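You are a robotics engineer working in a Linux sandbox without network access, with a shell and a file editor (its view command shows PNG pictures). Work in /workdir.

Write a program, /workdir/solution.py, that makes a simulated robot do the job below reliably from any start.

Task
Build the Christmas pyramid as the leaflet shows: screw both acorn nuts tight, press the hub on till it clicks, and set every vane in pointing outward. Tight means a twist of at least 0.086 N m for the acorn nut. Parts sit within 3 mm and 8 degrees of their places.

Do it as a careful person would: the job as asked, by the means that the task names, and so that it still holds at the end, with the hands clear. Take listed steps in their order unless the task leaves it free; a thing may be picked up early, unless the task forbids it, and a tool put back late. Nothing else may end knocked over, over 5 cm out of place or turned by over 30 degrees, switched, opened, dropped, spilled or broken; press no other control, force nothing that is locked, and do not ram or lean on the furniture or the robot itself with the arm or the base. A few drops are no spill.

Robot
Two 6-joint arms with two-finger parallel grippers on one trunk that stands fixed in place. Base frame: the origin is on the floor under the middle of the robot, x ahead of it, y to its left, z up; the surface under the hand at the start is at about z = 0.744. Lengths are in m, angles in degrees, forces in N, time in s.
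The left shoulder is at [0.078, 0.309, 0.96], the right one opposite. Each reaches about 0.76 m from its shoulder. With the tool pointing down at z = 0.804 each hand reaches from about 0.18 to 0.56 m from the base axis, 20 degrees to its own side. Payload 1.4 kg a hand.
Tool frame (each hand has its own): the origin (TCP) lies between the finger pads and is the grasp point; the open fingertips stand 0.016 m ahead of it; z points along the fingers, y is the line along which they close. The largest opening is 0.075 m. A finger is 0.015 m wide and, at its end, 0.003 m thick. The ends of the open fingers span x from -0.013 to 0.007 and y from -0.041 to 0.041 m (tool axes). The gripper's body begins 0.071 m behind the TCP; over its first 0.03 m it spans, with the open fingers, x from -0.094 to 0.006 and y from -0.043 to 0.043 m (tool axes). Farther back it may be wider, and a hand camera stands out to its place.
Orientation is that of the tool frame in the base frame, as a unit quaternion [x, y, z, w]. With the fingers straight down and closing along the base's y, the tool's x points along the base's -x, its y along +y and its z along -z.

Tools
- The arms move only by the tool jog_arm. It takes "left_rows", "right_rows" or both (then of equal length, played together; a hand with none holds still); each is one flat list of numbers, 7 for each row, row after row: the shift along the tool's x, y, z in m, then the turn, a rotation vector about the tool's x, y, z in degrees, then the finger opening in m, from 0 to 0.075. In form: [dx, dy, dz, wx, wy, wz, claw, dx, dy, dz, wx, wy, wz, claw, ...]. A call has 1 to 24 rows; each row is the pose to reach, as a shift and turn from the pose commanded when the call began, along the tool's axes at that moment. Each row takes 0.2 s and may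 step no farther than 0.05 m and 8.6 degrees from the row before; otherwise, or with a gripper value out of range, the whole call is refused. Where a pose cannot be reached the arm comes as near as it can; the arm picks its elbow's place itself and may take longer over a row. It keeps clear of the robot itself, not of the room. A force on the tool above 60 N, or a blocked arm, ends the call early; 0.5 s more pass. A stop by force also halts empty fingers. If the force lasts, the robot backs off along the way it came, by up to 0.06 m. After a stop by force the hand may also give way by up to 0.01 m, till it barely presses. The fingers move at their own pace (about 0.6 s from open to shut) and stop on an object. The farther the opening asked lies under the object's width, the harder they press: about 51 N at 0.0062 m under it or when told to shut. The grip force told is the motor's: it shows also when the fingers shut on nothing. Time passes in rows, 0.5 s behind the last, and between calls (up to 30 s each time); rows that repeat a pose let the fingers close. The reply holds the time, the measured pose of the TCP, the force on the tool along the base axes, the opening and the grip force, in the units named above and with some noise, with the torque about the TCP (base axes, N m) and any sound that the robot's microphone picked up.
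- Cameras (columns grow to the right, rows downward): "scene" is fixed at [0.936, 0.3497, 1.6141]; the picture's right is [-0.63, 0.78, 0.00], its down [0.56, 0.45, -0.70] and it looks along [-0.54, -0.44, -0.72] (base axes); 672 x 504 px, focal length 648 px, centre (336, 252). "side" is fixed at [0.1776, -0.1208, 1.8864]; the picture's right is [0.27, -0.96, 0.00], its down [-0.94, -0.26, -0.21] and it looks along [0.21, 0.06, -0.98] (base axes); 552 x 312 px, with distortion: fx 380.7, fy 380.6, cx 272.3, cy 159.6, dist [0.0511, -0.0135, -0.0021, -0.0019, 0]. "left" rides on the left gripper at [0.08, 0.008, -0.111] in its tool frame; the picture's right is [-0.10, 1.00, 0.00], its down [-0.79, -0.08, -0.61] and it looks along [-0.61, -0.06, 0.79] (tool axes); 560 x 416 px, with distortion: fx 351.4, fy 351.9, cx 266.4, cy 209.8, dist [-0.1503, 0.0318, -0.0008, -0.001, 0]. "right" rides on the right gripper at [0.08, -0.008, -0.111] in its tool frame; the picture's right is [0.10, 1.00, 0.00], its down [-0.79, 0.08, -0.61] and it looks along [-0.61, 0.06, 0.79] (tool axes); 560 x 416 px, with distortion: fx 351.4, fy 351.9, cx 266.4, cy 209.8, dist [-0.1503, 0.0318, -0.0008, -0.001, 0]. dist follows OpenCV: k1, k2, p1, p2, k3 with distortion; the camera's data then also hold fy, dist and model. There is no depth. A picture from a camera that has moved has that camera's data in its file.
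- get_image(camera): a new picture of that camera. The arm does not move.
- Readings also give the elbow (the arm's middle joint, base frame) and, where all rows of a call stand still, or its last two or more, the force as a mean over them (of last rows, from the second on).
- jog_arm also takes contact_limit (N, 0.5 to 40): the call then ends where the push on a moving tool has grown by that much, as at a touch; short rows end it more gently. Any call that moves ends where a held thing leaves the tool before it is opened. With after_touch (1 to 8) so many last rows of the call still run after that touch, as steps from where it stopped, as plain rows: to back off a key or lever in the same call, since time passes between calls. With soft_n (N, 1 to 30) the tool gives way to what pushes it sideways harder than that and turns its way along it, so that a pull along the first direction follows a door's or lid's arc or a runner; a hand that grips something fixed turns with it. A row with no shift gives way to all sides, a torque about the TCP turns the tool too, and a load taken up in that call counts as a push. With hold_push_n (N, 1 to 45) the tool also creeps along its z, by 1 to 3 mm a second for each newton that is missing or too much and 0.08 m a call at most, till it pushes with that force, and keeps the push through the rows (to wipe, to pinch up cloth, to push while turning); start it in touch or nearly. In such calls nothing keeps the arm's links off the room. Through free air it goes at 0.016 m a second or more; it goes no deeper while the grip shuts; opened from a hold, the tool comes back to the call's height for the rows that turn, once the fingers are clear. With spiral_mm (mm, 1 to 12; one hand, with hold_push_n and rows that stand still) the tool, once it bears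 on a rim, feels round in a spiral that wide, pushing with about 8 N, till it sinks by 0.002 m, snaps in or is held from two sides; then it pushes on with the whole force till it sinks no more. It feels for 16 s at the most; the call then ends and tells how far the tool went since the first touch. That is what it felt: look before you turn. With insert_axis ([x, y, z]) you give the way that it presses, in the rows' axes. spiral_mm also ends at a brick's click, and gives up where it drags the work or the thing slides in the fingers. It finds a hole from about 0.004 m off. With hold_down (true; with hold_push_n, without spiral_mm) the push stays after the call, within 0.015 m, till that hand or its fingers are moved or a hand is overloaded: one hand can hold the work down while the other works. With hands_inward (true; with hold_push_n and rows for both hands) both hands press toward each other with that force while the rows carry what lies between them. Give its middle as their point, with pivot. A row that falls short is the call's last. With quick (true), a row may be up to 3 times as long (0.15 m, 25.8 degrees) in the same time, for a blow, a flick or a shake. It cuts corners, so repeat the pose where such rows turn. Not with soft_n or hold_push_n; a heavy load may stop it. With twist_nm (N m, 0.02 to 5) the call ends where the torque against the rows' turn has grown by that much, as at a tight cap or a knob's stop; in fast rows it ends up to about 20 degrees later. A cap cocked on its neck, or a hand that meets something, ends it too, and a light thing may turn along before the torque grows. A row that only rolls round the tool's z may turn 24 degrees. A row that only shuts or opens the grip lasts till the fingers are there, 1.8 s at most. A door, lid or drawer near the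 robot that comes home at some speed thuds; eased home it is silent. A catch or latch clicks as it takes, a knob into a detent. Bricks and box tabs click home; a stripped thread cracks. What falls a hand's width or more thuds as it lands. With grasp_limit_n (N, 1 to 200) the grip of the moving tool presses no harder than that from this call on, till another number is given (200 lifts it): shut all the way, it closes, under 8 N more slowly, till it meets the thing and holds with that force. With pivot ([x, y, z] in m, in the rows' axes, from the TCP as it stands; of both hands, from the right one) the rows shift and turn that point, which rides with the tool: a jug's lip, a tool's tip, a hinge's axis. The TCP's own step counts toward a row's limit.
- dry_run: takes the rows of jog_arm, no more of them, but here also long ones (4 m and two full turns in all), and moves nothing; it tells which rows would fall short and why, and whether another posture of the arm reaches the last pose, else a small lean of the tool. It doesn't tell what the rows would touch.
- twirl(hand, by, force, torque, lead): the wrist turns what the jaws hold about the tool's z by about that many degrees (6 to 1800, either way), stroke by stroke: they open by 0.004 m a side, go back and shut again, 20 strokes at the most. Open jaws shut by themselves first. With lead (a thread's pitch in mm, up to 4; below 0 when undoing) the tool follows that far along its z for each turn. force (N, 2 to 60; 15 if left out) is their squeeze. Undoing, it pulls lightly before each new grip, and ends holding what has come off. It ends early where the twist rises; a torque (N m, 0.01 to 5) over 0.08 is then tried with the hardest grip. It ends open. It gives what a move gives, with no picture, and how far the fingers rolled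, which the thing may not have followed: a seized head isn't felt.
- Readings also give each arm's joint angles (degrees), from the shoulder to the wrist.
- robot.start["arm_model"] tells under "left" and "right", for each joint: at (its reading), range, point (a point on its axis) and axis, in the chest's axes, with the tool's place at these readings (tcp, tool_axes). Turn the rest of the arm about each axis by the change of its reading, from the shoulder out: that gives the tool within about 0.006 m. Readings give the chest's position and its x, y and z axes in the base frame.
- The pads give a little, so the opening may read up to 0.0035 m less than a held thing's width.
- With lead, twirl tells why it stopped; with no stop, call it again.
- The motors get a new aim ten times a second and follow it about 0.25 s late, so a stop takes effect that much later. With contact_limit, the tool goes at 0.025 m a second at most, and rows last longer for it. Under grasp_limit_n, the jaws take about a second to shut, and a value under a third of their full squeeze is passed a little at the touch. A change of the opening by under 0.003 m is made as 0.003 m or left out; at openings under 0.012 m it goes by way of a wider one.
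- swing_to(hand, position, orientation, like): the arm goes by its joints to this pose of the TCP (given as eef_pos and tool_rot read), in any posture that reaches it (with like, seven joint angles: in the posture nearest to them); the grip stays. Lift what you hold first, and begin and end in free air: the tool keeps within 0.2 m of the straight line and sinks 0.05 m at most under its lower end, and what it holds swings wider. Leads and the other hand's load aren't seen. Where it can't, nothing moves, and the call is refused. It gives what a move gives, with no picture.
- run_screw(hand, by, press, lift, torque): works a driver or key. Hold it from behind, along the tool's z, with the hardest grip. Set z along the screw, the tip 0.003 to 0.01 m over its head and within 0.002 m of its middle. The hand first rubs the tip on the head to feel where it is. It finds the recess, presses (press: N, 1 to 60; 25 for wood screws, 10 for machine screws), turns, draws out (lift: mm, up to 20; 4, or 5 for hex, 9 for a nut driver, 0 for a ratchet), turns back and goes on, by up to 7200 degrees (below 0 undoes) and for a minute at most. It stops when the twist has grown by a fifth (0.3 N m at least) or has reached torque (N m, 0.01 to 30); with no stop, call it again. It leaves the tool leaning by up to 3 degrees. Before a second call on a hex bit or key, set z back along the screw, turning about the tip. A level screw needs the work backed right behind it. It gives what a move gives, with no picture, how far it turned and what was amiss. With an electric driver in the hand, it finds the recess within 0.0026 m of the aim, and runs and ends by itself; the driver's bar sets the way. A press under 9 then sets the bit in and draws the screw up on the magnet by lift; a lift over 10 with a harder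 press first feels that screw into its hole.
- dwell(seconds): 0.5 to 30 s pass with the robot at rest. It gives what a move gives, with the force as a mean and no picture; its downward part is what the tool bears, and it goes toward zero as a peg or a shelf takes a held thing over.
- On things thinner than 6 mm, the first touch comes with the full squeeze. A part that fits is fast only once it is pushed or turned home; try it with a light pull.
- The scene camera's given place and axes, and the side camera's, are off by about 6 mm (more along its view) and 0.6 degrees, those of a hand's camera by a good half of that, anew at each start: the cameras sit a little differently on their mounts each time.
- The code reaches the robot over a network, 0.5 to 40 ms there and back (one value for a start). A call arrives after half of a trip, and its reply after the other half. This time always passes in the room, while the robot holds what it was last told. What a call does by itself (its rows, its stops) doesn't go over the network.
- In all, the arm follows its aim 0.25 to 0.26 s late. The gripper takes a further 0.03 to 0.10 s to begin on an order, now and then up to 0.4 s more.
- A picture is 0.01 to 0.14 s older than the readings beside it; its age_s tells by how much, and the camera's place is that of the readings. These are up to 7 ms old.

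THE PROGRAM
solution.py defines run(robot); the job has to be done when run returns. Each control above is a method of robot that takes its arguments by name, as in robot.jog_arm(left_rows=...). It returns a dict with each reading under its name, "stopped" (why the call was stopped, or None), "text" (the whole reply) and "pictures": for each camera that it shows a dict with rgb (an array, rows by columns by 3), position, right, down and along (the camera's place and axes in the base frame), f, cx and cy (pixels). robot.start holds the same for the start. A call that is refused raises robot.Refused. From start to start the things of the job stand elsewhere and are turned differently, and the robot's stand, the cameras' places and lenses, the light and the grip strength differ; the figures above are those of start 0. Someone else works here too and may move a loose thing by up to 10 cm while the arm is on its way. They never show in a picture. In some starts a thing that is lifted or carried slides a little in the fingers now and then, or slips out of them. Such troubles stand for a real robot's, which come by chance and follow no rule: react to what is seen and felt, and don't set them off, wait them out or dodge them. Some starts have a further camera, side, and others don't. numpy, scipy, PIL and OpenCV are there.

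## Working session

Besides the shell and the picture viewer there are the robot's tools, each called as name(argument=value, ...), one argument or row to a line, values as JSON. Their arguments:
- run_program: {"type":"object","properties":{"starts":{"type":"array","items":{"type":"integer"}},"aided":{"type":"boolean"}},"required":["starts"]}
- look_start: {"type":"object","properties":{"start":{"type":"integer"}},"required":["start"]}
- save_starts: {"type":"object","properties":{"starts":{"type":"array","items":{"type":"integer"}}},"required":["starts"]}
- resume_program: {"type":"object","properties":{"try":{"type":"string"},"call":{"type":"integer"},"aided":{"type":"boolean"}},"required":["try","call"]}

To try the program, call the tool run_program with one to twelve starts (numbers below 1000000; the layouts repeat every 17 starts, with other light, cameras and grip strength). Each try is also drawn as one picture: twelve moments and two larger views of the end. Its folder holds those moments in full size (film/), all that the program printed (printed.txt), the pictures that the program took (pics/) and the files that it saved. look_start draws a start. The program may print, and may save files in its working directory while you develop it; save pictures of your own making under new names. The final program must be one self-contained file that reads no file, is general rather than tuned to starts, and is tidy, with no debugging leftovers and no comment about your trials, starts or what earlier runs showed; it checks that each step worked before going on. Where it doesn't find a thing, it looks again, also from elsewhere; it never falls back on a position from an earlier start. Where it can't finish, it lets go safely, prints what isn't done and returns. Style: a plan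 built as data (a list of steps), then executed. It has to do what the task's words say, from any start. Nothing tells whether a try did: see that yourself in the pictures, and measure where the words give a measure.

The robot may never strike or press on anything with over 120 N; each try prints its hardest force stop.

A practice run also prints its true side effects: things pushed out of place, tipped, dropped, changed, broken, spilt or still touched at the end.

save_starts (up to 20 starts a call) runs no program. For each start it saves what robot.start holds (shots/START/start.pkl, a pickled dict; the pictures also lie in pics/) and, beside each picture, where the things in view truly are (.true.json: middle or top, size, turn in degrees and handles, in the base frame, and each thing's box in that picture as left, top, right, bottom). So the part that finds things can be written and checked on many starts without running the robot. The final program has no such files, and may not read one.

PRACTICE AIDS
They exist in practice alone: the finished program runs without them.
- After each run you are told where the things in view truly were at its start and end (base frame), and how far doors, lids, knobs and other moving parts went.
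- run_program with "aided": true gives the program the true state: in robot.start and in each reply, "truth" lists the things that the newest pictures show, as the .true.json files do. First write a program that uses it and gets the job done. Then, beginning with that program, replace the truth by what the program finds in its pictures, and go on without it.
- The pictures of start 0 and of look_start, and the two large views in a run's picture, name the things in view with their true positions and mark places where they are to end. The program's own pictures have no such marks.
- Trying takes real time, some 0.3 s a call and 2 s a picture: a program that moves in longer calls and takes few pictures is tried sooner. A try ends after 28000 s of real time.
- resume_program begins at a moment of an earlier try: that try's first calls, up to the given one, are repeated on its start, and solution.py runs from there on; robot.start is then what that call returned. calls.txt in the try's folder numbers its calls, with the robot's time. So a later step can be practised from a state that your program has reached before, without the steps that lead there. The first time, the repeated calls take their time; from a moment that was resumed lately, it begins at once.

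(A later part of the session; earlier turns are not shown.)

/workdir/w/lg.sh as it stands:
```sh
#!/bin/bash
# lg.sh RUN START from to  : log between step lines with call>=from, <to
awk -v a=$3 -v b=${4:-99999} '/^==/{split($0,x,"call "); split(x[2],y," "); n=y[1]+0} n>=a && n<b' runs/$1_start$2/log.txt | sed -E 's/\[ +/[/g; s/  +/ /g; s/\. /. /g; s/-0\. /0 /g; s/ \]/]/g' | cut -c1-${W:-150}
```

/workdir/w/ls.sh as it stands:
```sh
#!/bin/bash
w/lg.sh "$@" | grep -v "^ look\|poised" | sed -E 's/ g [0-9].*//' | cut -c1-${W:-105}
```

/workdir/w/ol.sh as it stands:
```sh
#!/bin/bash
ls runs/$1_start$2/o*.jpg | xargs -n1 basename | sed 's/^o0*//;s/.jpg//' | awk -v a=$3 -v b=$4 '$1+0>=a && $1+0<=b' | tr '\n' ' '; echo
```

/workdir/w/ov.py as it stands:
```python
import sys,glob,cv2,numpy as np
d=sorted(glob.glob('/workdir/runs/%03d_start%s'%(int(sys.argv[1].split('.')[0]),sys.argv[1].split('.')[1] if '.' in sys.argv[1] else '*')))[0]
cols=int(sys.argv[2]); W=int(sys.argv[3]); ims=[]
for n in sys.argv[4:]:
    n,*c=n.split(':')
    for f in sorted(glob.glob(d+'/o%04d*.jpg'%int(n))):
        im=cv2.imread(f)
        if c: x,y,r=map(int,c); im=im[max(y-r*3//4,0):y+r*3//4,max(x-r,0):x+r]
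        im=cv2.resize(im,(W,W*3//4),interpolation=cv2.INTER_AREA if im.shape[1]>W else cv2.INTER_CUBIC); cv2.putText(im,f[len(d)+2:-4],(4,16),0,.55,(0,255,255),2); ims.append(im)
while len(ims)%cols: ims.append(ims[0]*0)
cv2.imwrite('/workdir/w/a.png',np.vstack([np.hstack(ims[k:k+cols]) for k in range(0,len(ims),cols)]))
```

View /workdir/runs/031_start37/film.png

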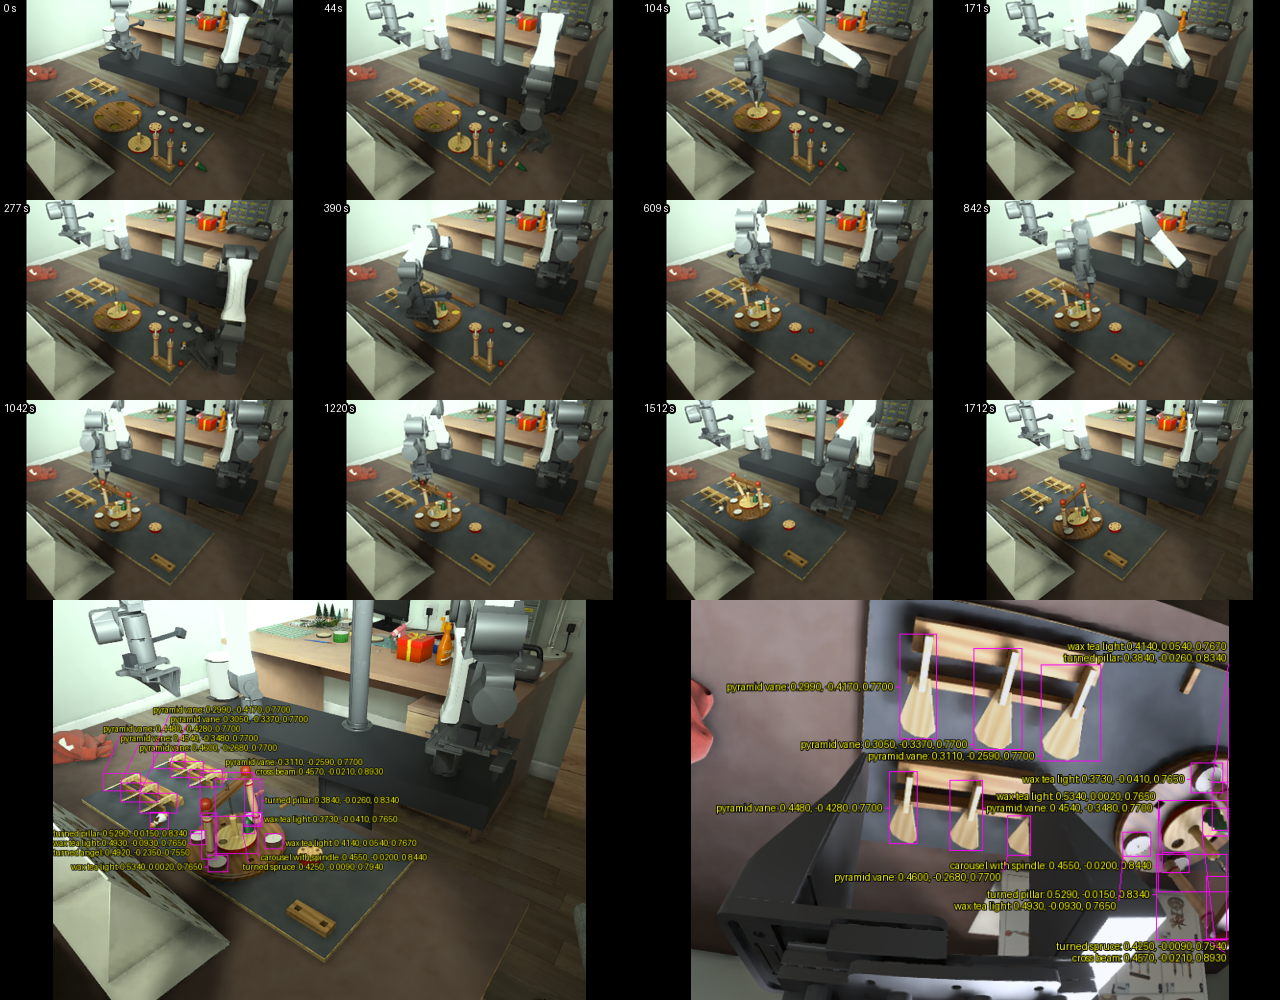

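```bash
cd /workdir && w/ls.sh 031 39 133 134 | head -22; echo ...;  w/ls.sh 031 39 220 280 | head -30; echo; w/ls.sh 031 43 405 488 | head -50
```

```text
== set in tea light attempt 0 call 133 t 294 wall 383 cpu 32
 choose take tea light R pose 0 grip 0 yaw 15 lean 0 cost 1.3
 pick tea light q 0.79 140 [0.3 1.1 -0.8 -0.5 -0.1 -0.1]
 grip 142 [-1.1 -0.4 -0.4 -0.1 0. -0.1] w 36.7
 sight tea light q 0.83 106 [0.6 0.2 -3. 0. -0.2 0]
 lowered 150 False [1.6 0.7 4.8 0.2 -0.3 -0.1] w 36.7
 sight tea light q 0.87 108 [0.4 0 -0.8 0. 0.2 0]
 lowered 158 False [2.3 0.6 5.2 0.4 -0.3 -0.1] w 36.7
 sight tea light q 0.87 109 [0.1 0 -0.2 0.1 -0.1 0.]
 lowered 166 False [3.1 1.4 5.5 0.4 -0.5 -0.1] w 36.7
 sight tea light q 0.89 108 [0. 0. -0.1 0 -0.3 0.]
 lowered 174 False [3.3 2. 5.3 0.4 -0.5 -0.1] w 36.7
 sight tea light q 0.89 108 [0 0 0 0. -0.2 0]
 lowered 182 False [1.9 1.6 5.2 0.3 -0.4 0.] w 36.7
 sight tea light q 0.89 108 [0. 0. 0 0 0 0.]
 lowered 192 False [1.9 0.6 6. 0.2 -0.4 -0.1] w 36.7
 sight tea light q 0.90 108 [0. 0. 0 0. 0. 0.]
 lowered 203 False [-0.6 -0.2 5.4 -0.2 0.4 0.1] w 36.7
 sight tea light q 0.89 108 [0.1 0 -0.1 0.2 0.1 0.]
 lowered 213 False [1.9 1.4 5.9 0.2 -0.3 0.] w 36.7
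set in tea light: the tea light does not go in
 put_down [-135. 152. -1.] [0 0.01 1.]
...
== set in tea light attempt 1 call 220 t 491 wall 784 cpu 38
 inspect tea light [-135. 152. -1.] tilt 0
 examine 0.73 tea light [-136. 154. -1.] tilt 0
 choose take tea light R pose 0 grip 0 yaw 60 lean 0 cost 1.3
 pick tea light q 0.05 139 [0.4 0.5 0.1 0 -0.1 0]
set in tea light: the tea light is not where it was
== set in tea light attempt 2 call 232 t 532 wall 816 cpu 40
 inspect tea light [-136. 154. -1.] tilt 0
 examine 0.69 tea light [-87. 128. -0.] tilt 0
 choose take tea light R pose 1 grip 0 yaw 105 lean 0 cost 1.2
 pick tea light q 0.82 101 [-0.7 0.1 -1.2 -0.5 -0.5 -0.1]
 grip 247 [-0.6 0 0.5 0. 0.1 0.] w 36.7
 sight tea light q 0.85 105 [-0.7 0.1 -1.4 0.2 -0.5 0.]
 lowered 257 True [1.1 0.6 1.7 0.2 -0.3 0] w 36.7
 sight tea light q 0.87 66 [-0.4 0 0. 0.2 -0.4 0.]
 sits [1.1 1.2 1.9 0.5 -0.7 0.]
 set_in tea light q 0.88 101 [-0.2 -3.1 -0.5 0 -0.3 0.]
 sits [0.9 -1.8 1.4 0.4 -1. 0.]
== set in tea light attempt 0 call 261 t 601 wall 881 cpu 44
 choose take tea light L pose 0 grip 0 yaw 345 lean -42 cost 3.2
 pick tea light q 0.00 0 [0. 0. 0. 0. 0. 0.]
set in tea light: the tea light is not where it was
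== set in tea light attempt 1 call 265 t 614 wall 889 cpu 45
 inspect tea light [-188. 231. -5.] tilt 26
 examine 0.60 tea light [-188. 231. -6.] tilt 28
 choose take tea light L pose 0 grip 0 yaw 0 lean -42 cost 3.5
 pick tea light q 0.00 0 [0. 0. 0. 0. 0. 0.]
set in tea light: the tea light is not where it was
== set in tea light attempt 2 call 271 t 631 wall 902 cpu 47
 inspect tea light [-188. 231. -6.] tilt 28

== set in pillar attempt 0 call 405 t 889 wall 1247 cpu 73
 choose take pillar R pose 0 grip 0 yaw 45 lean 62 cost 2.7
 pick pillar q 0.62 185 [3.5 0.1 0.1 -0.3 -0.1 0.]
 grip 413 [0.4 0.1 3.5 0 -0.2 0.1] w 20.2
 sight pillar q 0.78 190 [-6.9 -7. 6.4 2.7 -2.8 -2.2]
 lowered 426 False [3.7 0.3 5.4 0.7 -0.8 -0.1] w 19.7
 sight pillar q 0.80 182 [2.1 3.5 -3.7 -1.6 2.7 0.9]
 sight pillar q 0.78 183 [0 0. -0.1 0 0.3 0]
 lowered 445 False [3.8 0.9 6.1 1.1 -0.8 0.2] w 19.7
 sight pillar q 0.79 183 [2.5 3. -5.2 -1.4 2.8 0.9]
 lowered 456 False [4.2 -0.3 12.8 0.3 -1.2 0.2] w 19.6
 sight pillar q 0.80 181 [0. 0.3 -0.1 -0.1 0. 0.2]
 lowered 470 False [2.9 2. 4.3 0.7 -0.9 0.4] w 19.6
 sight pillar q 0.79 179 [2.1 1.1 -5. -0.5 2.6 0.3]
 lowered 483 True [1.5 0.9 -0.6 0.4 -0.2 -0.1] w 19.6
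 sight pillar q 0.82 188 [2.3 0.7 -5.9 -0.5 2.8 0.1]
 sits [-3.1 -0.5 0.6 -1.3 1.7 0.5]
 set_in pillar q 0.79 191 [-0.2 -1.1 0.1 1.7 -2. 0]
 SITS NOT [-3.3 -1.6 0.7 0.4 -0.3 0.4]
set in pillar: the pillar is not seen in its seat
== set in pillar attempt 1 call 487 t 1059 wall 1528 cpu 77
 inspect pillar [-6. -75. 7.] tilt 1
 examine 0.83 pillar [-6. -75. 6.] tilt 0
 SITS NOT [-4.9 -1.3 0 0.1 0.1 0.1]
 choose take pillar R pose 0 grip 0 yaw 0 lean 14 cost 0.8
 pick pillar q 0.77 275 [-0.3 0.1 0.1 0.2 0.2 -0.1]
 grip 497 [-0.7 0. -0.3 0.2 0.1 0.1] w 19.2
 sight pillar q 0.78 290 [1. -0.3 0 0.2 0.1 0.1]
 lowered 504 False [1.7 -0.2 12.5 0.1 -0.8 0.] w 19.2
 sight pillar q 0.77 288 [0.5 0.2 -0.1 -0.1 0.3 -0.1]
 lowered 512 False [1.6 -1.2 11.7 0.2 -0.4 -0.1] w 19.2
 sight pillar q 0.76 291 [0.3 0.1 -0.2 -0.1 0.1 -0.1]
 lowered 524 False [1.7 0.8 12.1 0.2 -0.5 0.1] w 19.2
 sight pillar q 0.81 291 [0.2 0.1 -0.1 0 0.1 0.2]
 lowered 532 False [1.9 -0.4 11.9 0. -0.7 0] w 19.2
 sight pillar q 0.80 291 [0.3 0. -0.1 0. 0.1 0.2]
 lowered 541 False [1.4 0.8 12.2 0. -0.6 0.2] w 19.2
 sight pillar q 0.78 293 [0.1 0.1 -0.1 0 0. 0.1]
 lowered 551 False [2.6 0.5 12.4 0.3 -0.7 0.1] w 19.2
 sight pillar q 0.80 293 [0.2 0.1 -0.1 0 0.1 0.1]
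 lowered 564 False [1.6 1.1 12.4 0 -0.6 0.2] w 19.2
 sight pillar q 0.80 293 [0.3 0. -0.1 0 0.1 0.1]
 lowered 577 False [1.7 1.1 12. 0.2 -0.5 0.1] w 19.2
set in pillar: the pillar does not go in
 put_down [-6. -75. 6.] [0. -0.01 1.]
 sight pillar q 0.78 293 [0.1 0.1 0 0 0. 0.1]
 lowered 586 False [2.1 0.5 12.4 0.2 -0.3 0] w 19.2
 sight pillar q 0.77 293 [0.2 0.1 -0.1 0. 0.1 0.3]
 lowered 594 True [-0.5 0.2 -0.9 0. 0.2 0.] w 19.2
 sight pillar q 0.76 278 [-0.1 -0.1 0 0.1 -0.1 0]
```

```bash
cd /workdir && w/ol.sh 031 43 255 515; w/lg.sh 031 43 255 490 | grep "^ look" | awk '{print $2,$3,$5,$(NF-2),$(NF-1),$NF}' | tr '\n' ';' | cut -c1-2600; python3 w/ov.py 31.43 2 640 $(w/ol.sh 031 43 487 502 | cut -d' ' -f1-4)
```

```text
255 258 260 264 266 270 277 279 286 289 292 294 297 304 317 324 331 341 351 361 369 380 385 387 390 396 402 405 410 417 429 431 448 459 473 484 487 490 492 494 500 507 515 
260 r 0.88 [0. 0. 0.];264 l 0.77 [0. 0. 0.];266 l 0.58 [0 0. -0.];270 r 0.83 [0. 0. 0.];277 r 0.79 [-8.4 4.1 0.6];279 r 0.80 [0.1 0 0.1];286 r 0.83 [-0.1 0 0.1];289 r 0.83 [0.3 0 0.2];292 r 0.76 [0 -0.7 0.1];294 r 0.81 [0.4 0.1 -0.1];297 l 0.67 [-0.1 -0.1 0];304 l 0.63 [-0.7 -0.7 0.];317 l 0.56 [-0.4 -0.1 0];324 l 0.64 [-0.2 -0.1 0];331 l 0.64 [0 0. -0.1];341 l 0.64 [0. 0 -0.1];351 l 0.64 [0.2 -0.5 0];361 l 0.65 [-0.2 0.1 0];369 l 0.66 [0.3 -0.9 1.5];380 l 0.74 [-0.1 0.1 0.];385 l 0.71 [0. 0. 0.];387 l 0.75 [0. 0. 0.];390 l 0.66 [0. 0. 0.];396 l 0.63 [0 -0.1 0];402 l 0.63 [0.1 0 0.1];405 l 0.64 [-0.4 0.1 0.2];410 r 0.47 0. 0.] LOOK?;417 r 0.79 [-0.1 0.2 0];429 r 0.77 [-14.1 -3.7 1.8];431 r 0.79 [0. 0. -0.];448 r 0.78 [-0.1 -0.1 0.];459 r 0.81 [0 0.1 0.];473 r 0.82 [0. 0. 0.];484 r 0.80 [0.1 0.1 -0.1];487 r 0.78 [0. 0.1 0.];490 r 0.73 [0.3 -0.3 0.4];492 r 0.72 [0.6 0.3 0.1];494 r 0.75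 [-0.8 0.1 0.];500 r 0.75 [-0.5 0. 0];507 r 0.76 [0. 0.1 0.1];515 r 0.76 [0 0.1 0.1];527 r 0.77 [0. 0. 0.1];535 r 0.77 [0 -0.1 0.];544 r 0.76 [0.1 -0.2 0.];554 r 0.77 [-0.1 0.4 0];567 r 0.77 [0.2 -0.4 0.1];580 r 0.76 [-0.2 0.3 0.];589 r 0.77 [0 0. 0.1];595 r 0.75 [0.2 -0.1 -0.1];
```

View /workdir/w/a.png

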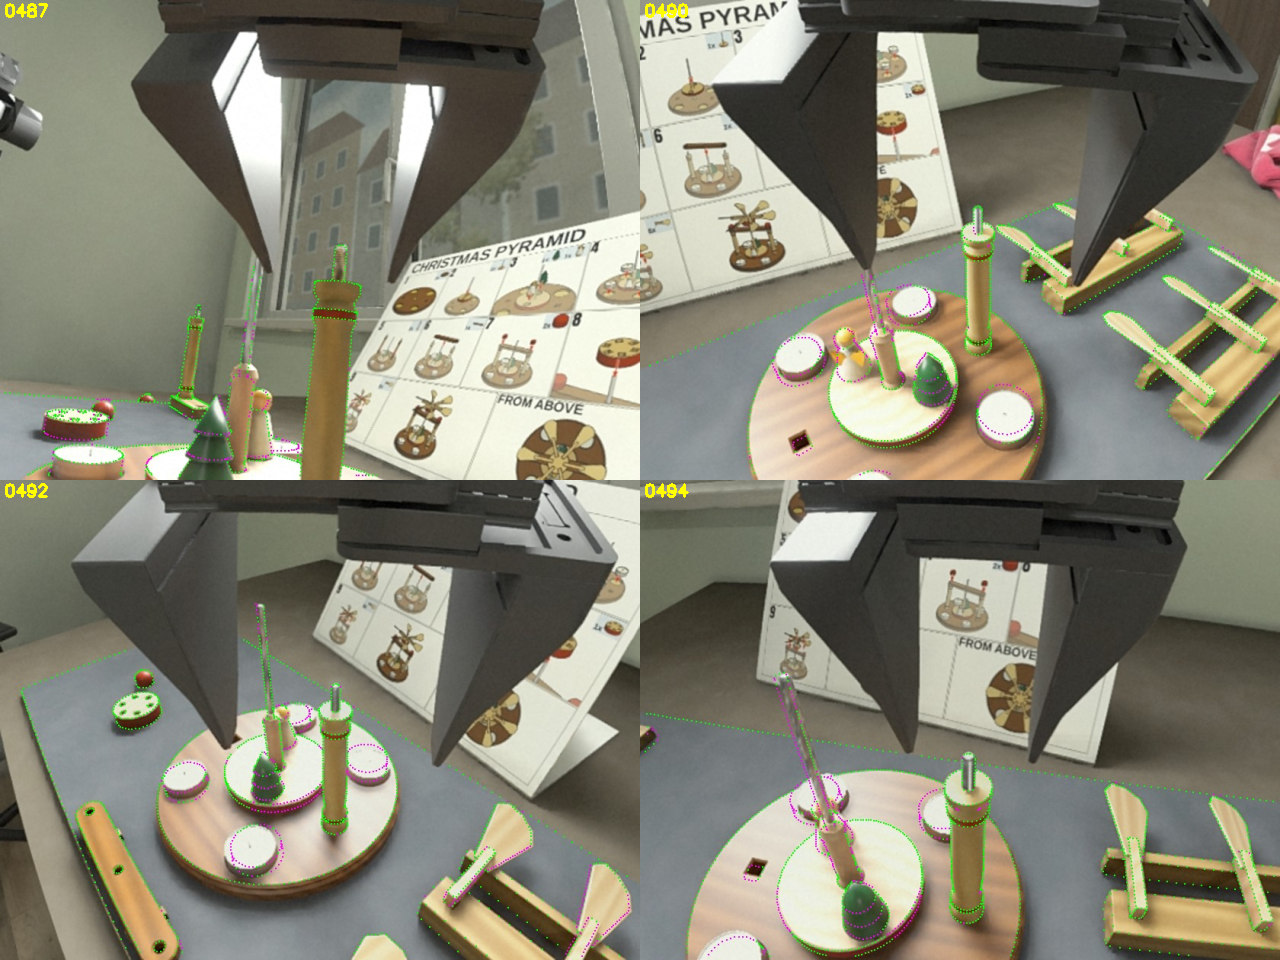

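```bash
cd /workdir && w/lg.sh 031 43 69 295 | awk '!/^ look/ || ($(NF-2)!~/\[-?0/) || /LOOK/' | grep -v "poised\|^ sight" | sed -E 's/ w [0-9].*//' | cut -c1-95 | head -84
```

```text
== set in spruce attempt 0 call 69 t 158 wall 184 cpu 21
 choose take spruce L pose 0 grip 0 yaw 90 lean 54 cost 4.1
 pick spruce q 0.79 144 [0.5 -0.8 -0.3 -0.2 -0.2 0.1]
 grip 75 [1. 0.7 1.2 0. -0.3 0.1]
 follow carousel [0.4 -0.2 0.4 -0.7 -0.1 0.4] [0.4 -0.2 21.4]
 lowered 89 False [2.7 -4.8 8.5 -1.4 -1.4 -0.4]
 follow carousel [-0.2 -0.1 0.2 -0.5 2.1 151.7] [0.2 -0.3 21.6]
 follow carousel [-1.4 0.8 -0.3 0. -0.5 6.] [-1.2 0.6 21.3]
set in spruce: the spruce cannot be set down as it is held
 put_down [-8. 394. 1.] [0 0. 1.]
== set in spruce attempt 1 call 101 t 235 wall 288 cpu 26
 inspect spruce [-8. 394. 1.] tilt 0
 examine 0.69 spruce [-9. 394. 1.] tilt 0
 choose take spruce L pose 0 grip 0 yaw 120 lean 54 cost 4.5
 pick spruce q 0.80 144 [0.5 -1.8 0.2 -0.1 -0.2 0.]
 grip 111 [-1. -0.3 0.2 -0.2 0.3 0.1]
 follow carousel [-0.4 -0.5 -0.1 0.8 -0.3 -4.4] [-1.6 0.1 21.2]
 lowered 119 True [-0.2 -0.5 -1.3 -0.2 -0.2 -0.1]
 follow carousel [-0.2 0.2 0.2 0.3 -2.1 6.2] [-1.8 0.3 21.4]
 sits [-0.2 2.4 -0.1 -0.9 0.9 0]
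 follow carousel [0. 0 0.1 -0.5 1.8 1.] [-1.7 0.3 21.5]
 set_in spruce q 0.75 123 [0.1 -0.6 0.2 0.3 1. 0.]
 sits [-0.7 2.8 0. -0.7 -0.1 0]
== set in angel attempt 0 call 123 t 283 wall 344 cpu 30
 choose take angel L pose 0 grip 0 yaw 0 lean -164 cost inf
 choose take angel L pose 0 grip 0 yaw 0 lean -100 cost 0.6
 choose stopover angel L pose 38 grip 0 yaw 180 lean 68 cost 5.3
 pick angel q 0.75 153 [-0.9 0.8 0.6 -1.1 0.2 -0.1]
 grip 129 [0.3 1.1 0.7 0.4 0 0.2]
 put_down [-77. 135. 3.] [0.29 0. 0.96]
 inspect angel [-77. 135. 3.] tilt 17
 look 141 r q 0.75 [2.9 -1.9 0.7 -0.7 0.3 0.2] base [-1.1 0.1 0.2] 
 examine 0.74 angel [-79. 131. 2.] tilt 0
 choose take angel R pose 0 grip 1 yaw 150 lean -28 cost 3.9
 pick angel q 0.84 78 [0 2.1 -0.2 0.2 0. 0.]
 grip 148 [1.1 0.1 1.2 0.3 -0.2 0.1]
 look 151 r q 0.78 [-2.3 0.7 -0.5 -0.3 0.3 0.1] base [-1.5 0. 0.1] 
 follow carousel [2.3 -0.4 0.2 0.2 -0.7 -7.1] [0.6 -0.1 21.6]
 lowered 158 False [1.9 -0.9 4.3 -0.4 -0.4 -0.1]
 follow carousel [0. 0.4 0.2 0.8 1.7 -3.7] [0.6 0.3 21.8]
 lowered 168 False [3.1 0 6. -0.1 -0.8 -0.2]
 follow carousel [-0.5 -0.5 -0.1 -0.8 0.6 -3.2] [0.1 -0.2 21.8]
 lowered 176 False [4.2 1.4 3.2 0 -1. 0.2]
 follow carousel [-0.2 0.2 0.2 0. 0.1 4.] [-0.1 0. 21.9]
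 lowered 184 True [-1.3 1.3 -3.5 0.7 0.3 0]
 follow carousel [0.3 -0.1 0.2 -1.2 -0.6 7.9] [0.2 -0.1 22.1]
 SITS NOT [-0.3 0.1 -3.8 2. 0.9 0]
 follow carousel [-0.5 -0.1 -0.1 1. 0.4 -0.6] [-0.3 -0.2 22.]
 lowered 191 True [0.6 0.3 0.8 0.2 -0.3 -0.1]
 follow carousel [0.1 0.1 0.2 -0.6 -0.1 0.2] [-0.2 -0.1 22.2]
 SITS NOT [3.6 -0.2 3.3 0.6 -0.6 0.]
 follow carousel [-0.2 0.1 -0.1 0.6 0.3 -1.3] [-0.3 0 22.1]
 lowered 199 True [-1.3 2.7 -3. 1.1 0.8 -0.1]
 follow carousel [0 0 -0.1 -0.1 0.6 4.1] [-0.4 -0.1 22.]
 SITS NOT [-0.5 0.3 -2.9 1.3 0.2 0]
 follow carousel [0 -0.1 0 0.1 -0.8 -0.8] [-0.4 -0.1 22.]
 lowered 209 True [-2. 2.5 -4. 0.9 1.1 0.1]
 follow carousel [0 0 0 0.1 -0.2 4.3] [-0.5 -0.2 22.]
 sits [-0.8 0.2 -2.7 0.9 1.5 0.]
 follow carousel [0.1 0.2 -0.2 -0.2 0.6 -0.3] [-0.4 0 21.7]
 set_in angel q 0.77 77 [-0.1 0.2 -0.4 1.8 1. 0]
 SITS NOT [-0.6 0.1 -3.1 0. -0.3 0.]
set in angel: the angel is not seen in its seat
== set in angel attempt 1 call 213 t 475 wall 663 cpu 53
 inspect angel [25. 20. 22.] tilt 0
 examine 0.66 angel [26. 20. 24.] tilt 0
 sits [-0.5 -0.2 -0.4 0.1 -0.2 0.]
== set in tea light attempt 0 call 219 t 493 wall 678 cpu 54
 choose take tea light R pose 0 grip 0 yaw 210 lean 21 cost 2.1
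 pick tea light q 0.72 140 [0.2 -1.2 0.7 -0.4 -0.5 0.]
 grip 225 [-0.1 2.1 2.6 0.1 -0.1 0.1]
 lowered 235 True [1.6 -0.2 0.1 -0.1 -0.2 -0.1]
 sits [1.1 -0.4 -0.1 -0.2 -0.5 0.]
 set_in tea light q 0.86 93 [-0.9 0.4 -1.5 0.2 2.7 0]
 sits [0.3 0. -1.6 0.2 2.2 0.]
== set in tea light attempt 0 call 239 t 530 wall 728 cpu 56
 choose take tea light R pose 0 grip 0 yaw 75 lean -28 cost 2.6
 pick tea light q 0.93 80 [-0.8 1.6 0.4 0 0.1 0.]
 grip 245 [1.1 2.8 2.6 0.2 -0.2 0.2]
 look 248 r q 0.68 [-1.6 0.6 -1.8 0. -0.1 -0.1] base [9.9 1.8 -0.1] 
 lowered 254 True [-1.2 -1.8 0 -0.3 0 -0.1]
 sits [-1.2 -0.4 0.4 -0.1 0.4 0]
 set_in tea light q 0.94 78 [0. -0.3 -1. 0. 0.1 0]
 sits [-1.2 -0.7 -0.7 -0.1 0.5 0]
```

```bash
cd /workdir && python3 w/ov.py 31.43 3 520 239 248 255 277 417 429
```

```text
(no output)
```

View /workdir/w/a.png

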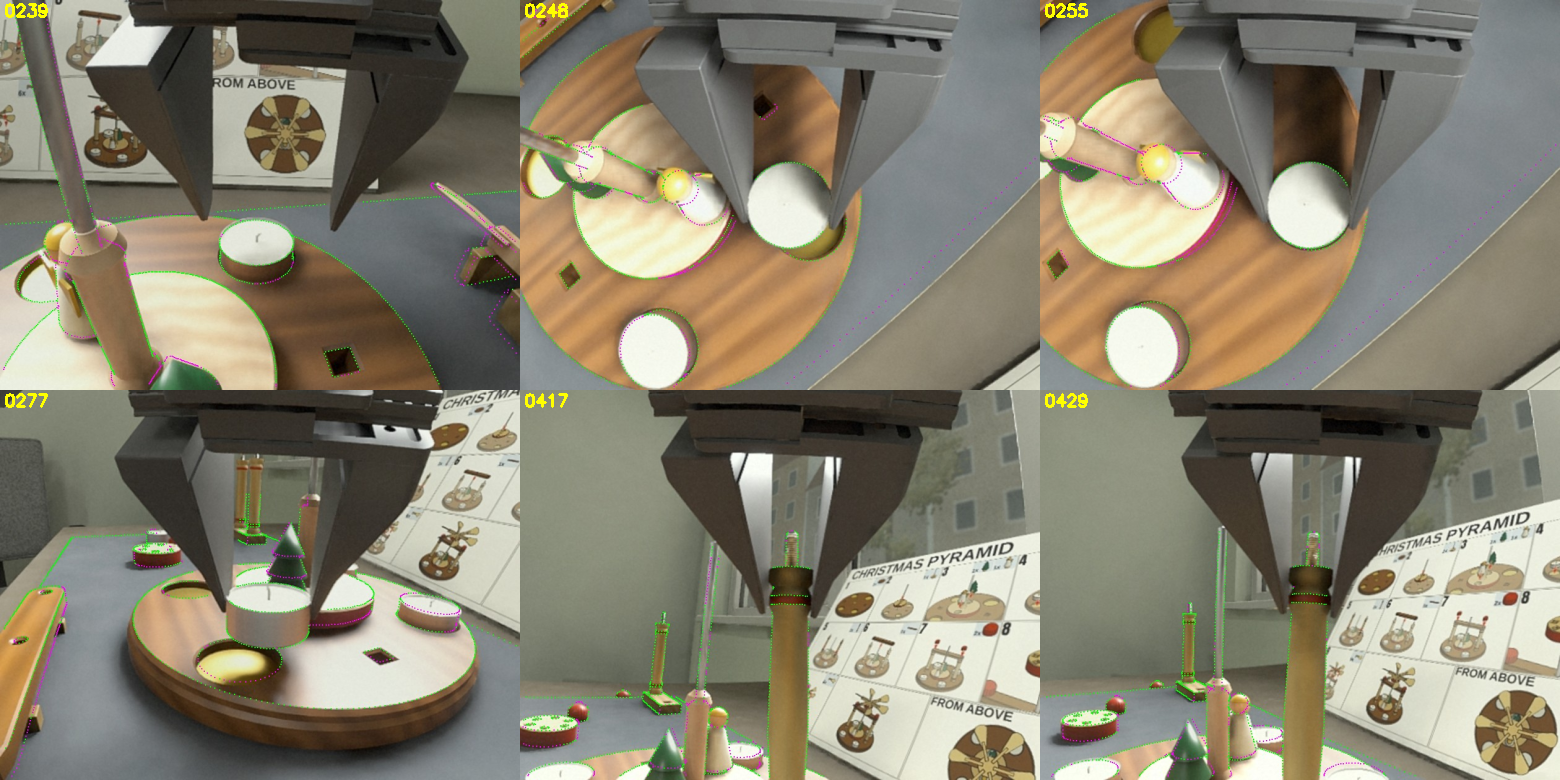

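```bash
cd /workdir && w/ol.sh 031 39 133 160; python3 w/ov.py 31.39 3 520 $(w/ol.sh 031 39 134 162 | cut -d' ' -f1-3) 265 $(w/ol.sh 031 39 299 330 | cut -d' ' -f1-2); w/ls.sh 031 47 83 116 | head -32; w/ls.sh 031 39 292 293 | head -12
```

```text
133 139 146 153 
== set in angel attempt 0 call 83 t 186 wall 208 cpu 22
 choose take angel L pose 0 grip 0 yaw 0 lean -164 cost inf
 choose turn_rotor carousel R pose 0 grip 1 yaw 345 lean 14 cost 1.5
 follow carousel [0.1 -0.2 0 -0.8 1.4 0.4] [0.4 0.1 21.4]
 grip 91 [-1.7 -0.9 -4.5 -0.1 0.5 0.] w 4.0
 follow carousel [-0.4 0. 0. 0.4 0.6 -0.5] [0 0.1 21.4]
 choose take angel L pose 0 grip 0 yaw 240 lean -14 cost 2.3
 pick angel q 0.81 74 [-0.2 0.4 -1.1 -0.1 0.2 0.1]
 grip 103 [-0.6 0.3 -0.8 -0.1 0.1 -0.3] w 23.8
 sight angel q 0.70 95 [0.7 -0.1 -0.2 0.7 -0.5 0.1]
 sight angel q 0.70 95 [0.8 -0.1 -0.5 0.7 -0.6 0.3]
 follow carousel [-0.3 0.1 0.3 -0.2 -0.5 -0.2] [-0.3 0.2 21.7]
 lowered 111 True [0.9 0.5 -0.1 0.2 -0.2 0.] w 23.8
 sight angel q 0.66 95 [-0.3 0. 0. 0.1 -0.3 0.]
 sight angel q 0.67 95 [-0.4 0 0.1 0.1 -0.2 0.1]
 follow carousel [0.1 -0.3 -0.3 -1.3 -1.8 -3.8] [-0.2 -0.1 21.4]
 sits [0.4 0.4 1.5 1.9 1. 0.]
 follow carousel [-0.1 -0.1 0.1 -0.7 1.9 80.9] [-0.3 -0.1 21.5]
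 set_in angel q 0.21 83 [2.4 1.5 -0.3 -0.4 2. 0]
set in angel: the angel is not seen in its seat
== set in angel attempt 1 call 115 t 270 wall 324 cpu 35
 inspect angel [-32. -13. 25.] tilt 1
 examine 0.50 angel [181. -243. 2.] tilt 95
 examine 0.48 angel [-188. -351. 13.] tilt 93
 examine 0.42 angel [-146. -185. -0.] tilt 19
 inspect angel [181. -243. 2.] tilt 95
 inspect angel [-188. -351. 13.] tilt 93
 inspect angel [-146. -185. -0.] tilt 19
 examine 0.59 angel [-141. -165. 14.] tilt 97
 choose take angel L pose 0 grip 0 yaw 0 lean -164 cost inf
 choose take angel L pose 0 grip 0 yaw 0 lean -164 cost inf
set in angel: the angel cannot be taken where it lies
== set in tea light attempt 5 call 292 t 686 wall 941 cpu 52
 inspect tea light [-188. 230. -8.] tilt 28
 examine 0.64 tea light [-188. 229. -9.] tilt 27
 choose take tea light L pose 0 grip 1 yaw 0 lean -42 cost 3.8
 pick tea light q 0.00 0 [0. 0. 0. 0. 0. 0.]
 grip 303 [2.7 -1.4 2.2 0 0.1 -0.3] w 36.7
 sight tea light q 0.89 105 [0.9 -0.2 -3.4 0.4 0.1 0.1]
 lowered 318 False [3.5 -6.7 5.5 -1.1 -0.3 -0.2] w 36.7
 sight tea light q 0.92 102 [0.6 0. -0.5 -0.1 0.6 -0.1]
 lowered 325 True [-0.7 0.8 1.6 0.3 0.8 0.6] w 36.7
 sight tea light q 0.91 70 [0.2 0.1 0. -0.5 0.6 -0.2]
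 SITS NOT [-0.7 0.5 3.4 -0.3 1.5 0]
```

View /workdir/w/a.png

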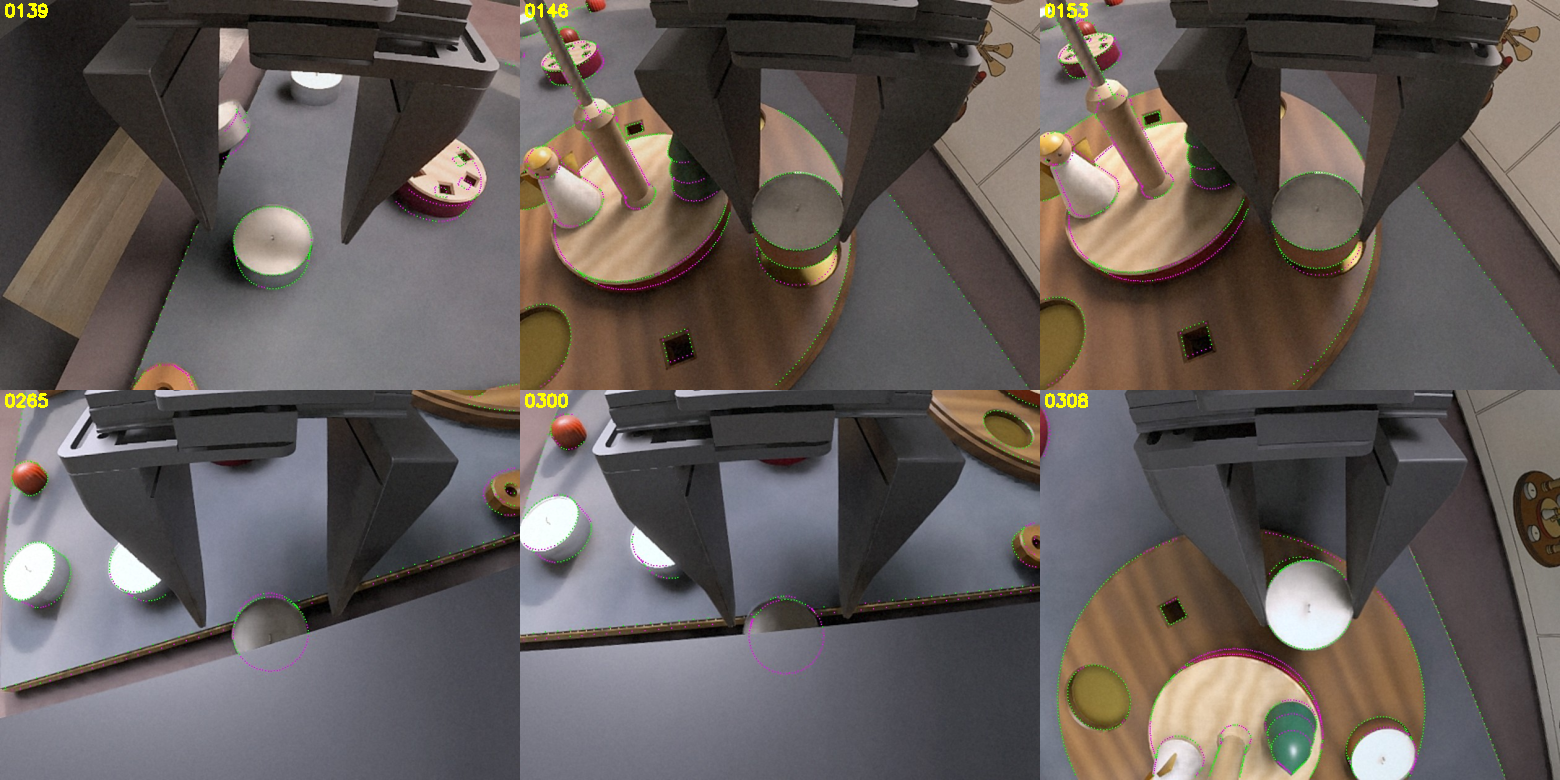

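```bash
cd /workdir && cat > w/stats.py <<'E'
import sys,glob,re,numpy as np,collections
np.set_printoptions(suppress=True,precision=1,linewidth=200)
vec=lambda s,k=0:np.array(re.findall(r'\[([^\]]*)\]',s)[k].split(),float)
S=collections.defaultdict(lambda:collections.defaultdict(list))
for f in sorted(sum([glob.glob('/workdir/runs/%s_*/log.txt'%r) for r in sys.argv[1:]],[])):
    name=None; first=False; nl=0; lastn=0
    for l in open(f):
        w=l.split()
        if not w: continue
        if w[0]=='pick': name=l.split('pick ')[1].split(' q')[0]; first=True; nl=0; S[name]['pick'].append(vec(l)); g=True
        elif w[0]=='grip' and name and g: S[name]['grip'].append(vec(l)); g=False
        elif w[0]=='sight' and first: S[name]['sight'].append(vec(l)); first=False
        elif w[0]=='look': lastn=int(w[1])
        elif w[0]=='poised': p=vec(l); S[name]['poise'].append(np.r_[p[:3],int(w[1])-lastn])
        elif w[0]=='lowered':
            if nl==0: S[name]['ok'].append(w[2]=='True')
            nl+=1
        elif w[0]=='set_in' and 'q' in w: after=True; continue
        elif w[0] in('sits','SITS') and after: S[name]['sits'].append(vec(l))
        after=False
for n,d in S.items():
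    print(n,'first lower ok %d/%d'%(sum(d['ok']),len(d['ok'])))
    for k in('pick','grip','sight','poise','sits'):
        if d[k]: a=np.array(d[k]); print('   %-6s'%k,np.median(a,0),'sd',a.std(0))
E
sed -i 's/^    name=None; first=False/    after=False; name=None; first=False/' w/stats.py; python3 w/stats.py 031
```

```text
carousel first lower ok 11/11
   pick   [-0.4  0.6 -0.3 -0.1  0.1 -0.1] sd [1.5 1.7 0.8 0.3 0.4 0.6]
   grip   [-0.3  0.   0.6  0.   0.   0. ] sd [0.8 0.6 0.9 0.2 0.2 0.1]
   sight  [ 0.5 -0.2 -0.3  0.3 -0.3  0.3] sd [0.6 0.2 1.3 0.3 0.6 0.2]
   poise  [-0.1  0.1 -0.4  3. ] sd [0.2 0.3 0.8 1.1]
   sits   [-0.2 -0.2  0.6 -0.1  0.2  0. ] sd [0.5 0.7 0.1 0.3 0.4 0. ]
spruce first lower ok 8/12
   pick   [ 0.1 -0.5 -0.1  0.   0.   0. ] sd [0.5 0.6 0.4 0.3 0.3 0.2]
   grip   [-0.5  0.3  0.2 -0.1  0.1  0.1] sd [0.7 0.8 0.7 0.2 0.2 0.1]
   sight  [-0.2 -0.1  0.   0.1  0.   0. ] sd [0.5 0.1 0.8 0.8 1.8 0.7]
   poise  [-0.2  0.  -0.2  3. ] sd [0.3 0.3 0.9 1.6]
   sits   [-0.5  0.5  0.7 -0.4  0.5  0. ] sd [0.5 1.  0.7 0.9 1.  0. ]
angel first lower ok 9/12
   pick   [-0.1  0.1 -0.2  0.   0.   0. ] sd [0.5 0.9 0.5 0.3 0.1 0.1]
   grip   [-0.3  0.1  0.5 -0.1  0.1  0. ] sd [0.7 0.6 0.7 0.2 0.2 0.2]
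   sight  [-0.5 -0.1  0.3 -0.3 -0.1  0.1] sd [0.4 0.3 0.6 1.1 0.6 1.1]
   poise  [ 0.1  0.  -0.5  3. ] sd [0.3 0.2 1.1 1.1]
   sits   [-0.2  0.1 -0.7 -0.1 -0.1  0. ] sd [0.3 0.4 1.  0.8 0.7 0. ]
tea light first lower ok 34/42
   pick   [0. 0. 0. 0. 0. 0.] sd [0.7 1.2 0.9 0.3 0.4 0.4]
   grip   [-0.1  0.2  0.9  0.   0.   0. ] sd [1.  0.9 1.2 0.2 0.2 0.1]
   sight  [-0.4  0.   0.2  0.  -0.1  0. ] sd [1.  0.2 1.4 0.5 1.1 0.1]
   poise  [-0.1  0.1 -0.1  3. ] sd [0.6 0.6 1.4 1.8]
   sits   [-0.5 -0.3  0.   0.3  0.2  0. ] sd [1.2 1.  1.4 0.9 1.1 0. ]
pillar first lower ok 15/22
   pick   [ 1.   0.1  0.1  0.  -0.1  0. ] sd [0.9 0.5 0.3 0.2 0.1 0. ]
   grip   [-0.1  0.1  1.4  0.   0.   0. ] sd [1.1 0.7 1.3 0.1 0.3 0.1]
   sight  [-0.1 -0.3  0.5  0.2  0.   0. ] sd [1.8 1.9 1.4 0.9 0.7 0.5]
   poise  [ 0.1  0.  -0.1  3. ] sd [0.4 0.3 0.9 1.8]
   sits   [ 0.6 -0.8  0.1 -0.2 -0.3 -0.1] sd [1.  0.6 0.4 0.3 0.2 0.2]
beam first lower ok 8/8
   pick   [-0.8  0.3 -0.3  0.   0.   0. ] sd [0.8 1.2 0.4 0.1 0.2 0.2]
   grip   [-0.2 -0.1  0.7  0.   0.1  0. ] sd [0.4 0.7 0.5 0.1 0.1 0.1]
   sight  [-0.2  0.1  0.3 -0.2 -0.1  0.2] sd [0.6 0.3 0.7 0.5 0.9 0.2]
   poise  [ 0.1 -0.1  0.3  2. ] sd [0.4 0.3 2.4 1.8]
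   sits   [0.5 0.5 0.  0.2 0.2 0.1] sd [0.6 1.2 1.3 0.4 0.6 0.2]
nut first lower ok 8/19
   pick   [-0.2 -0.2 -0.2  0.1  0.   0. ] sd [0.5 0.4 0.5 1.1 2.8 0.8]
   grip   [ 0.7  0.   0.9  0.1 -0.1  0. ] sd [1.8 1.1 3.  0.5 0.5 0.2]
   sight  [-0.6 -0.1  0.6  0.1 -1.3  0. ] sd [1.8 0.2 1.1 0.4 2.5 0.1]
   poise  [ 0.2 -0.1  2.2  5. ] sd [1.9 2.  3.  2.3]
   sits   [ 0.3 -1.3  1.  -0.9  0.   0. ] sd [1.  2.2 1.  1.  1.1 0. ]
hub first lower ok 1/1
   pick   [-0.2  1.2 -1.2  0.3 -0.5  0.1] sd [0. 0. 0. 0. 0. 0.]
   grip   [-0.4  1.4  2.6 -0.1  0.1  0.2] sd [0. 0. 0. 0. 0. 0.]
   sight  [-1.2  0.2 -1.5  0.  -0.3  0.4] sd [0. 0. 0. 0. 0. 0.]
   poise  [-0.5 -0.3  1.   2. ] sd [0. 0. 0. 0.]
   sits   [ 0.4 -0.1 -1.3  0.6 -0.5  0. ] sd [0. 0. 0. 0. 0. 0.]
vane first lower ok 9/11
   pick   [0.1 0.1 0.  0.2 0.  0.1] sd [0.2 0.2 0.1 0.1 0.1 0.3]
   grip   [-0.2  0.   0.8  0.   0.1  0. ] sd [0.8 0.4 0.6 0.1 0.2 0.1]
   sight  [ 0.3  0.  -0.3  0.   0.   0.1] sd [0.9 0.4 0.3 0.8 1.9 0.2]
   poise  [-0.1  0.  -0.1  2. ] sd [0.3 0.2 0.6 1.2]
   sits   [-0.4  0.2  1.7 -0.9  0.6 -0.8] sd [0.5 0.6 0.7 2.2 0.5 0.9]
```

```bash
cd /workdir && sed -n '503,508p' runs/031_start34/calls.txt | cut -c1-260; ls runs/031_start34 | grep -v "^[ov][0-9]\|^ck" ; ls runs/031_start34/pics | head -4; w/lg.sh 031 44 374 427 | grep -v "^ look\|follow" | sed -E 's/ w [0-9].* F/ F/; s/ T \[.*//' | head -50
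```

```text
503 1069.0 s jog_arm
504 1069.7 s jog_arm
505 1069.7 s get_image
506 1070.8 s jog_arm
507 1073.1 s jog_arm
508 1074.6 s jog_arm
calls.txt
film
film.png
log.txt
pics
printed.txt
solution.py
000_left.json
000_left.png
000_right.json
000_right.png
== set in nut attempt 0 call 374 t 778 wall 1119 cpu 73
 choose take nut L pose 0 grip 0 yaw 180 lean 84 cost 3.2
 pick nut q 0.68 69 [-0.4 -0.1 1.5 4.3 10.6 -2.8]
 grip 380 [2.4 -0.7 6. 0.1 -0.2 -0.2] F [-0.7 0.2 -0.4]
 sight nut q 0.64 58 [-0.4 0. -2.5 0. 8. 0.1]
 sight nut q 0.69 53 [-0.8 0 -2.7 0. 12.5 -0.1]
 poised 387 [-0.3 -0.3 2.7 -0.3 -0.3 -0.1]
 lowered 391 False [2.2 -3. 7.8 -2.2 -2. -0.1] F [0.3 -1.2 1.4]
 sight nut q 0.70 60 [0.1 0.3 -0.5 -0.2 2.8 0.3]
 poised 396 [0.2 -0.5 2.9 -0.7 -0.5 0.]
 lowered 400 False [1.7 -3.2 7.6 -1.7 -1.2 -0.5] F [0.4 -0.7 0.7]
set in nut: the nut cannot be set down as it is held
 put_down [-219. 196. 0.] [0.81 -0.51 -0.29]
 sight nut q 0.62 53 [-0.3 0 -0.3 0.2 2.9 0.2]
 sight nut q 0.70 50 [-1.2 0 -0.3 0.7 10. 1.2]
== set in nut attempt 1 call 407 t 860 wall 1260 cpu 76
 inspect nut [-219. 196. 0.] tilt 107
 examine 0.69 nut [-218. 199. 0.] tilt 103
 choose take nut L pose 0 grip 0 yaw 180 lean 84 cost 3.7
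 pick nut q 0.51 70 [-1.4 0.4 1. 3.6 7.3 -2.4]
 grip 416 [2. -1.7 7.4 0.1 0.3 -0.1] F [0.9 0.3 0.6]
 sight nut q 0.58 59 [0.1 0.3 -0.3 -0.4 1.7 0.]
 sight nut q 0.71 53 [0.8 0.6 -2.7 -0.2 15.2 2.7]
set in nut: the nut cannot be set down as it is held
 put_down [-219. 200. 1.] [0.77 -0.53 -0.36]
 sight nut q 0.57 51 [-0.5 -0.1 0.2 0.3 1.2 0.3]
 sight nut q 0.67 50 [-2.8 -0.3 5.5 2.4 1.6 3.3]
== set in nut attempt 2 call 426 t 905 wall 1305 cpu 78
 inspect nut [-219. 200. 1.] tilt 111
 examine 0.71 nut [-208. 201. -6.] tilt 0
 choose take nut R pose 0 grip 0 yaw 240 lean 28 cost 1.1
 pick nut q 0.71 71 [0.5 -0.6 -0.6 0 0. 0]
 grip 437 [1.3 -0.3 0.8 0.1 -0.1 0.1] F [-0.6 0.5 0.4]
 sight nut q 0.49 51 [-0.8 0.1 0.4 -0.2 -3.2 0.]
 sight nut q 0.81 39 [-3.7 0.4 5.1 -0.7 -6.2 0.7]
 poised 443 [0.5 -0.2 1. 0. 0 -0.1]
 lowered 446 False [2.6 1.5 3.3 0.6 -0.8 0.1] F [1.2 -0.1 0.6]
 sight nut q 0.78 48 [-0.7 0.1 -0.1 -0.2 -4.7 0.]
 poised 452 [-0.2 -0.2 -2.6 0.1 0. 0.]
 lowered 455 False [2.3 0.2 3.2 0.5 -0.9 -0.2] F [4.6 0.8 1.6]
 sight nut q 0.81 47 [-0.4 0. 0.3 -0.1 -2.7 0.]
 poised 462 [-0.6 0.3 0.3 0.1 -0.2 0.1]
 lowered 465 False [2.7 1. 3.5 0.3 -0.7 -0.2] F [1.6 -0.2 1.6]
 sight nut q 0.81 47 [-0.4 0.1 0.4 -0.2 -1.3 0.]
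 poised 471 [-0.2 -0.2 0.5 0 0. 0.1]
 lowered 474 True [-0.6 0.2 2.6 0.2 -0.2 0.1] F [-1.1 -0.3 0.9]
 sight nut q 0.78 40 [0.1 0. -0.1 -0.1 0.5 0.]
 SITS NOT [-0.6 0.2 3.4 0. -0.1 0]
 sight nut q 0.79 49 [-0.1 0 0.3 0. -0.8 0.]
 poised 480 [-0.1 -0.1 -1.3 -0.1 0.1 0.]
```

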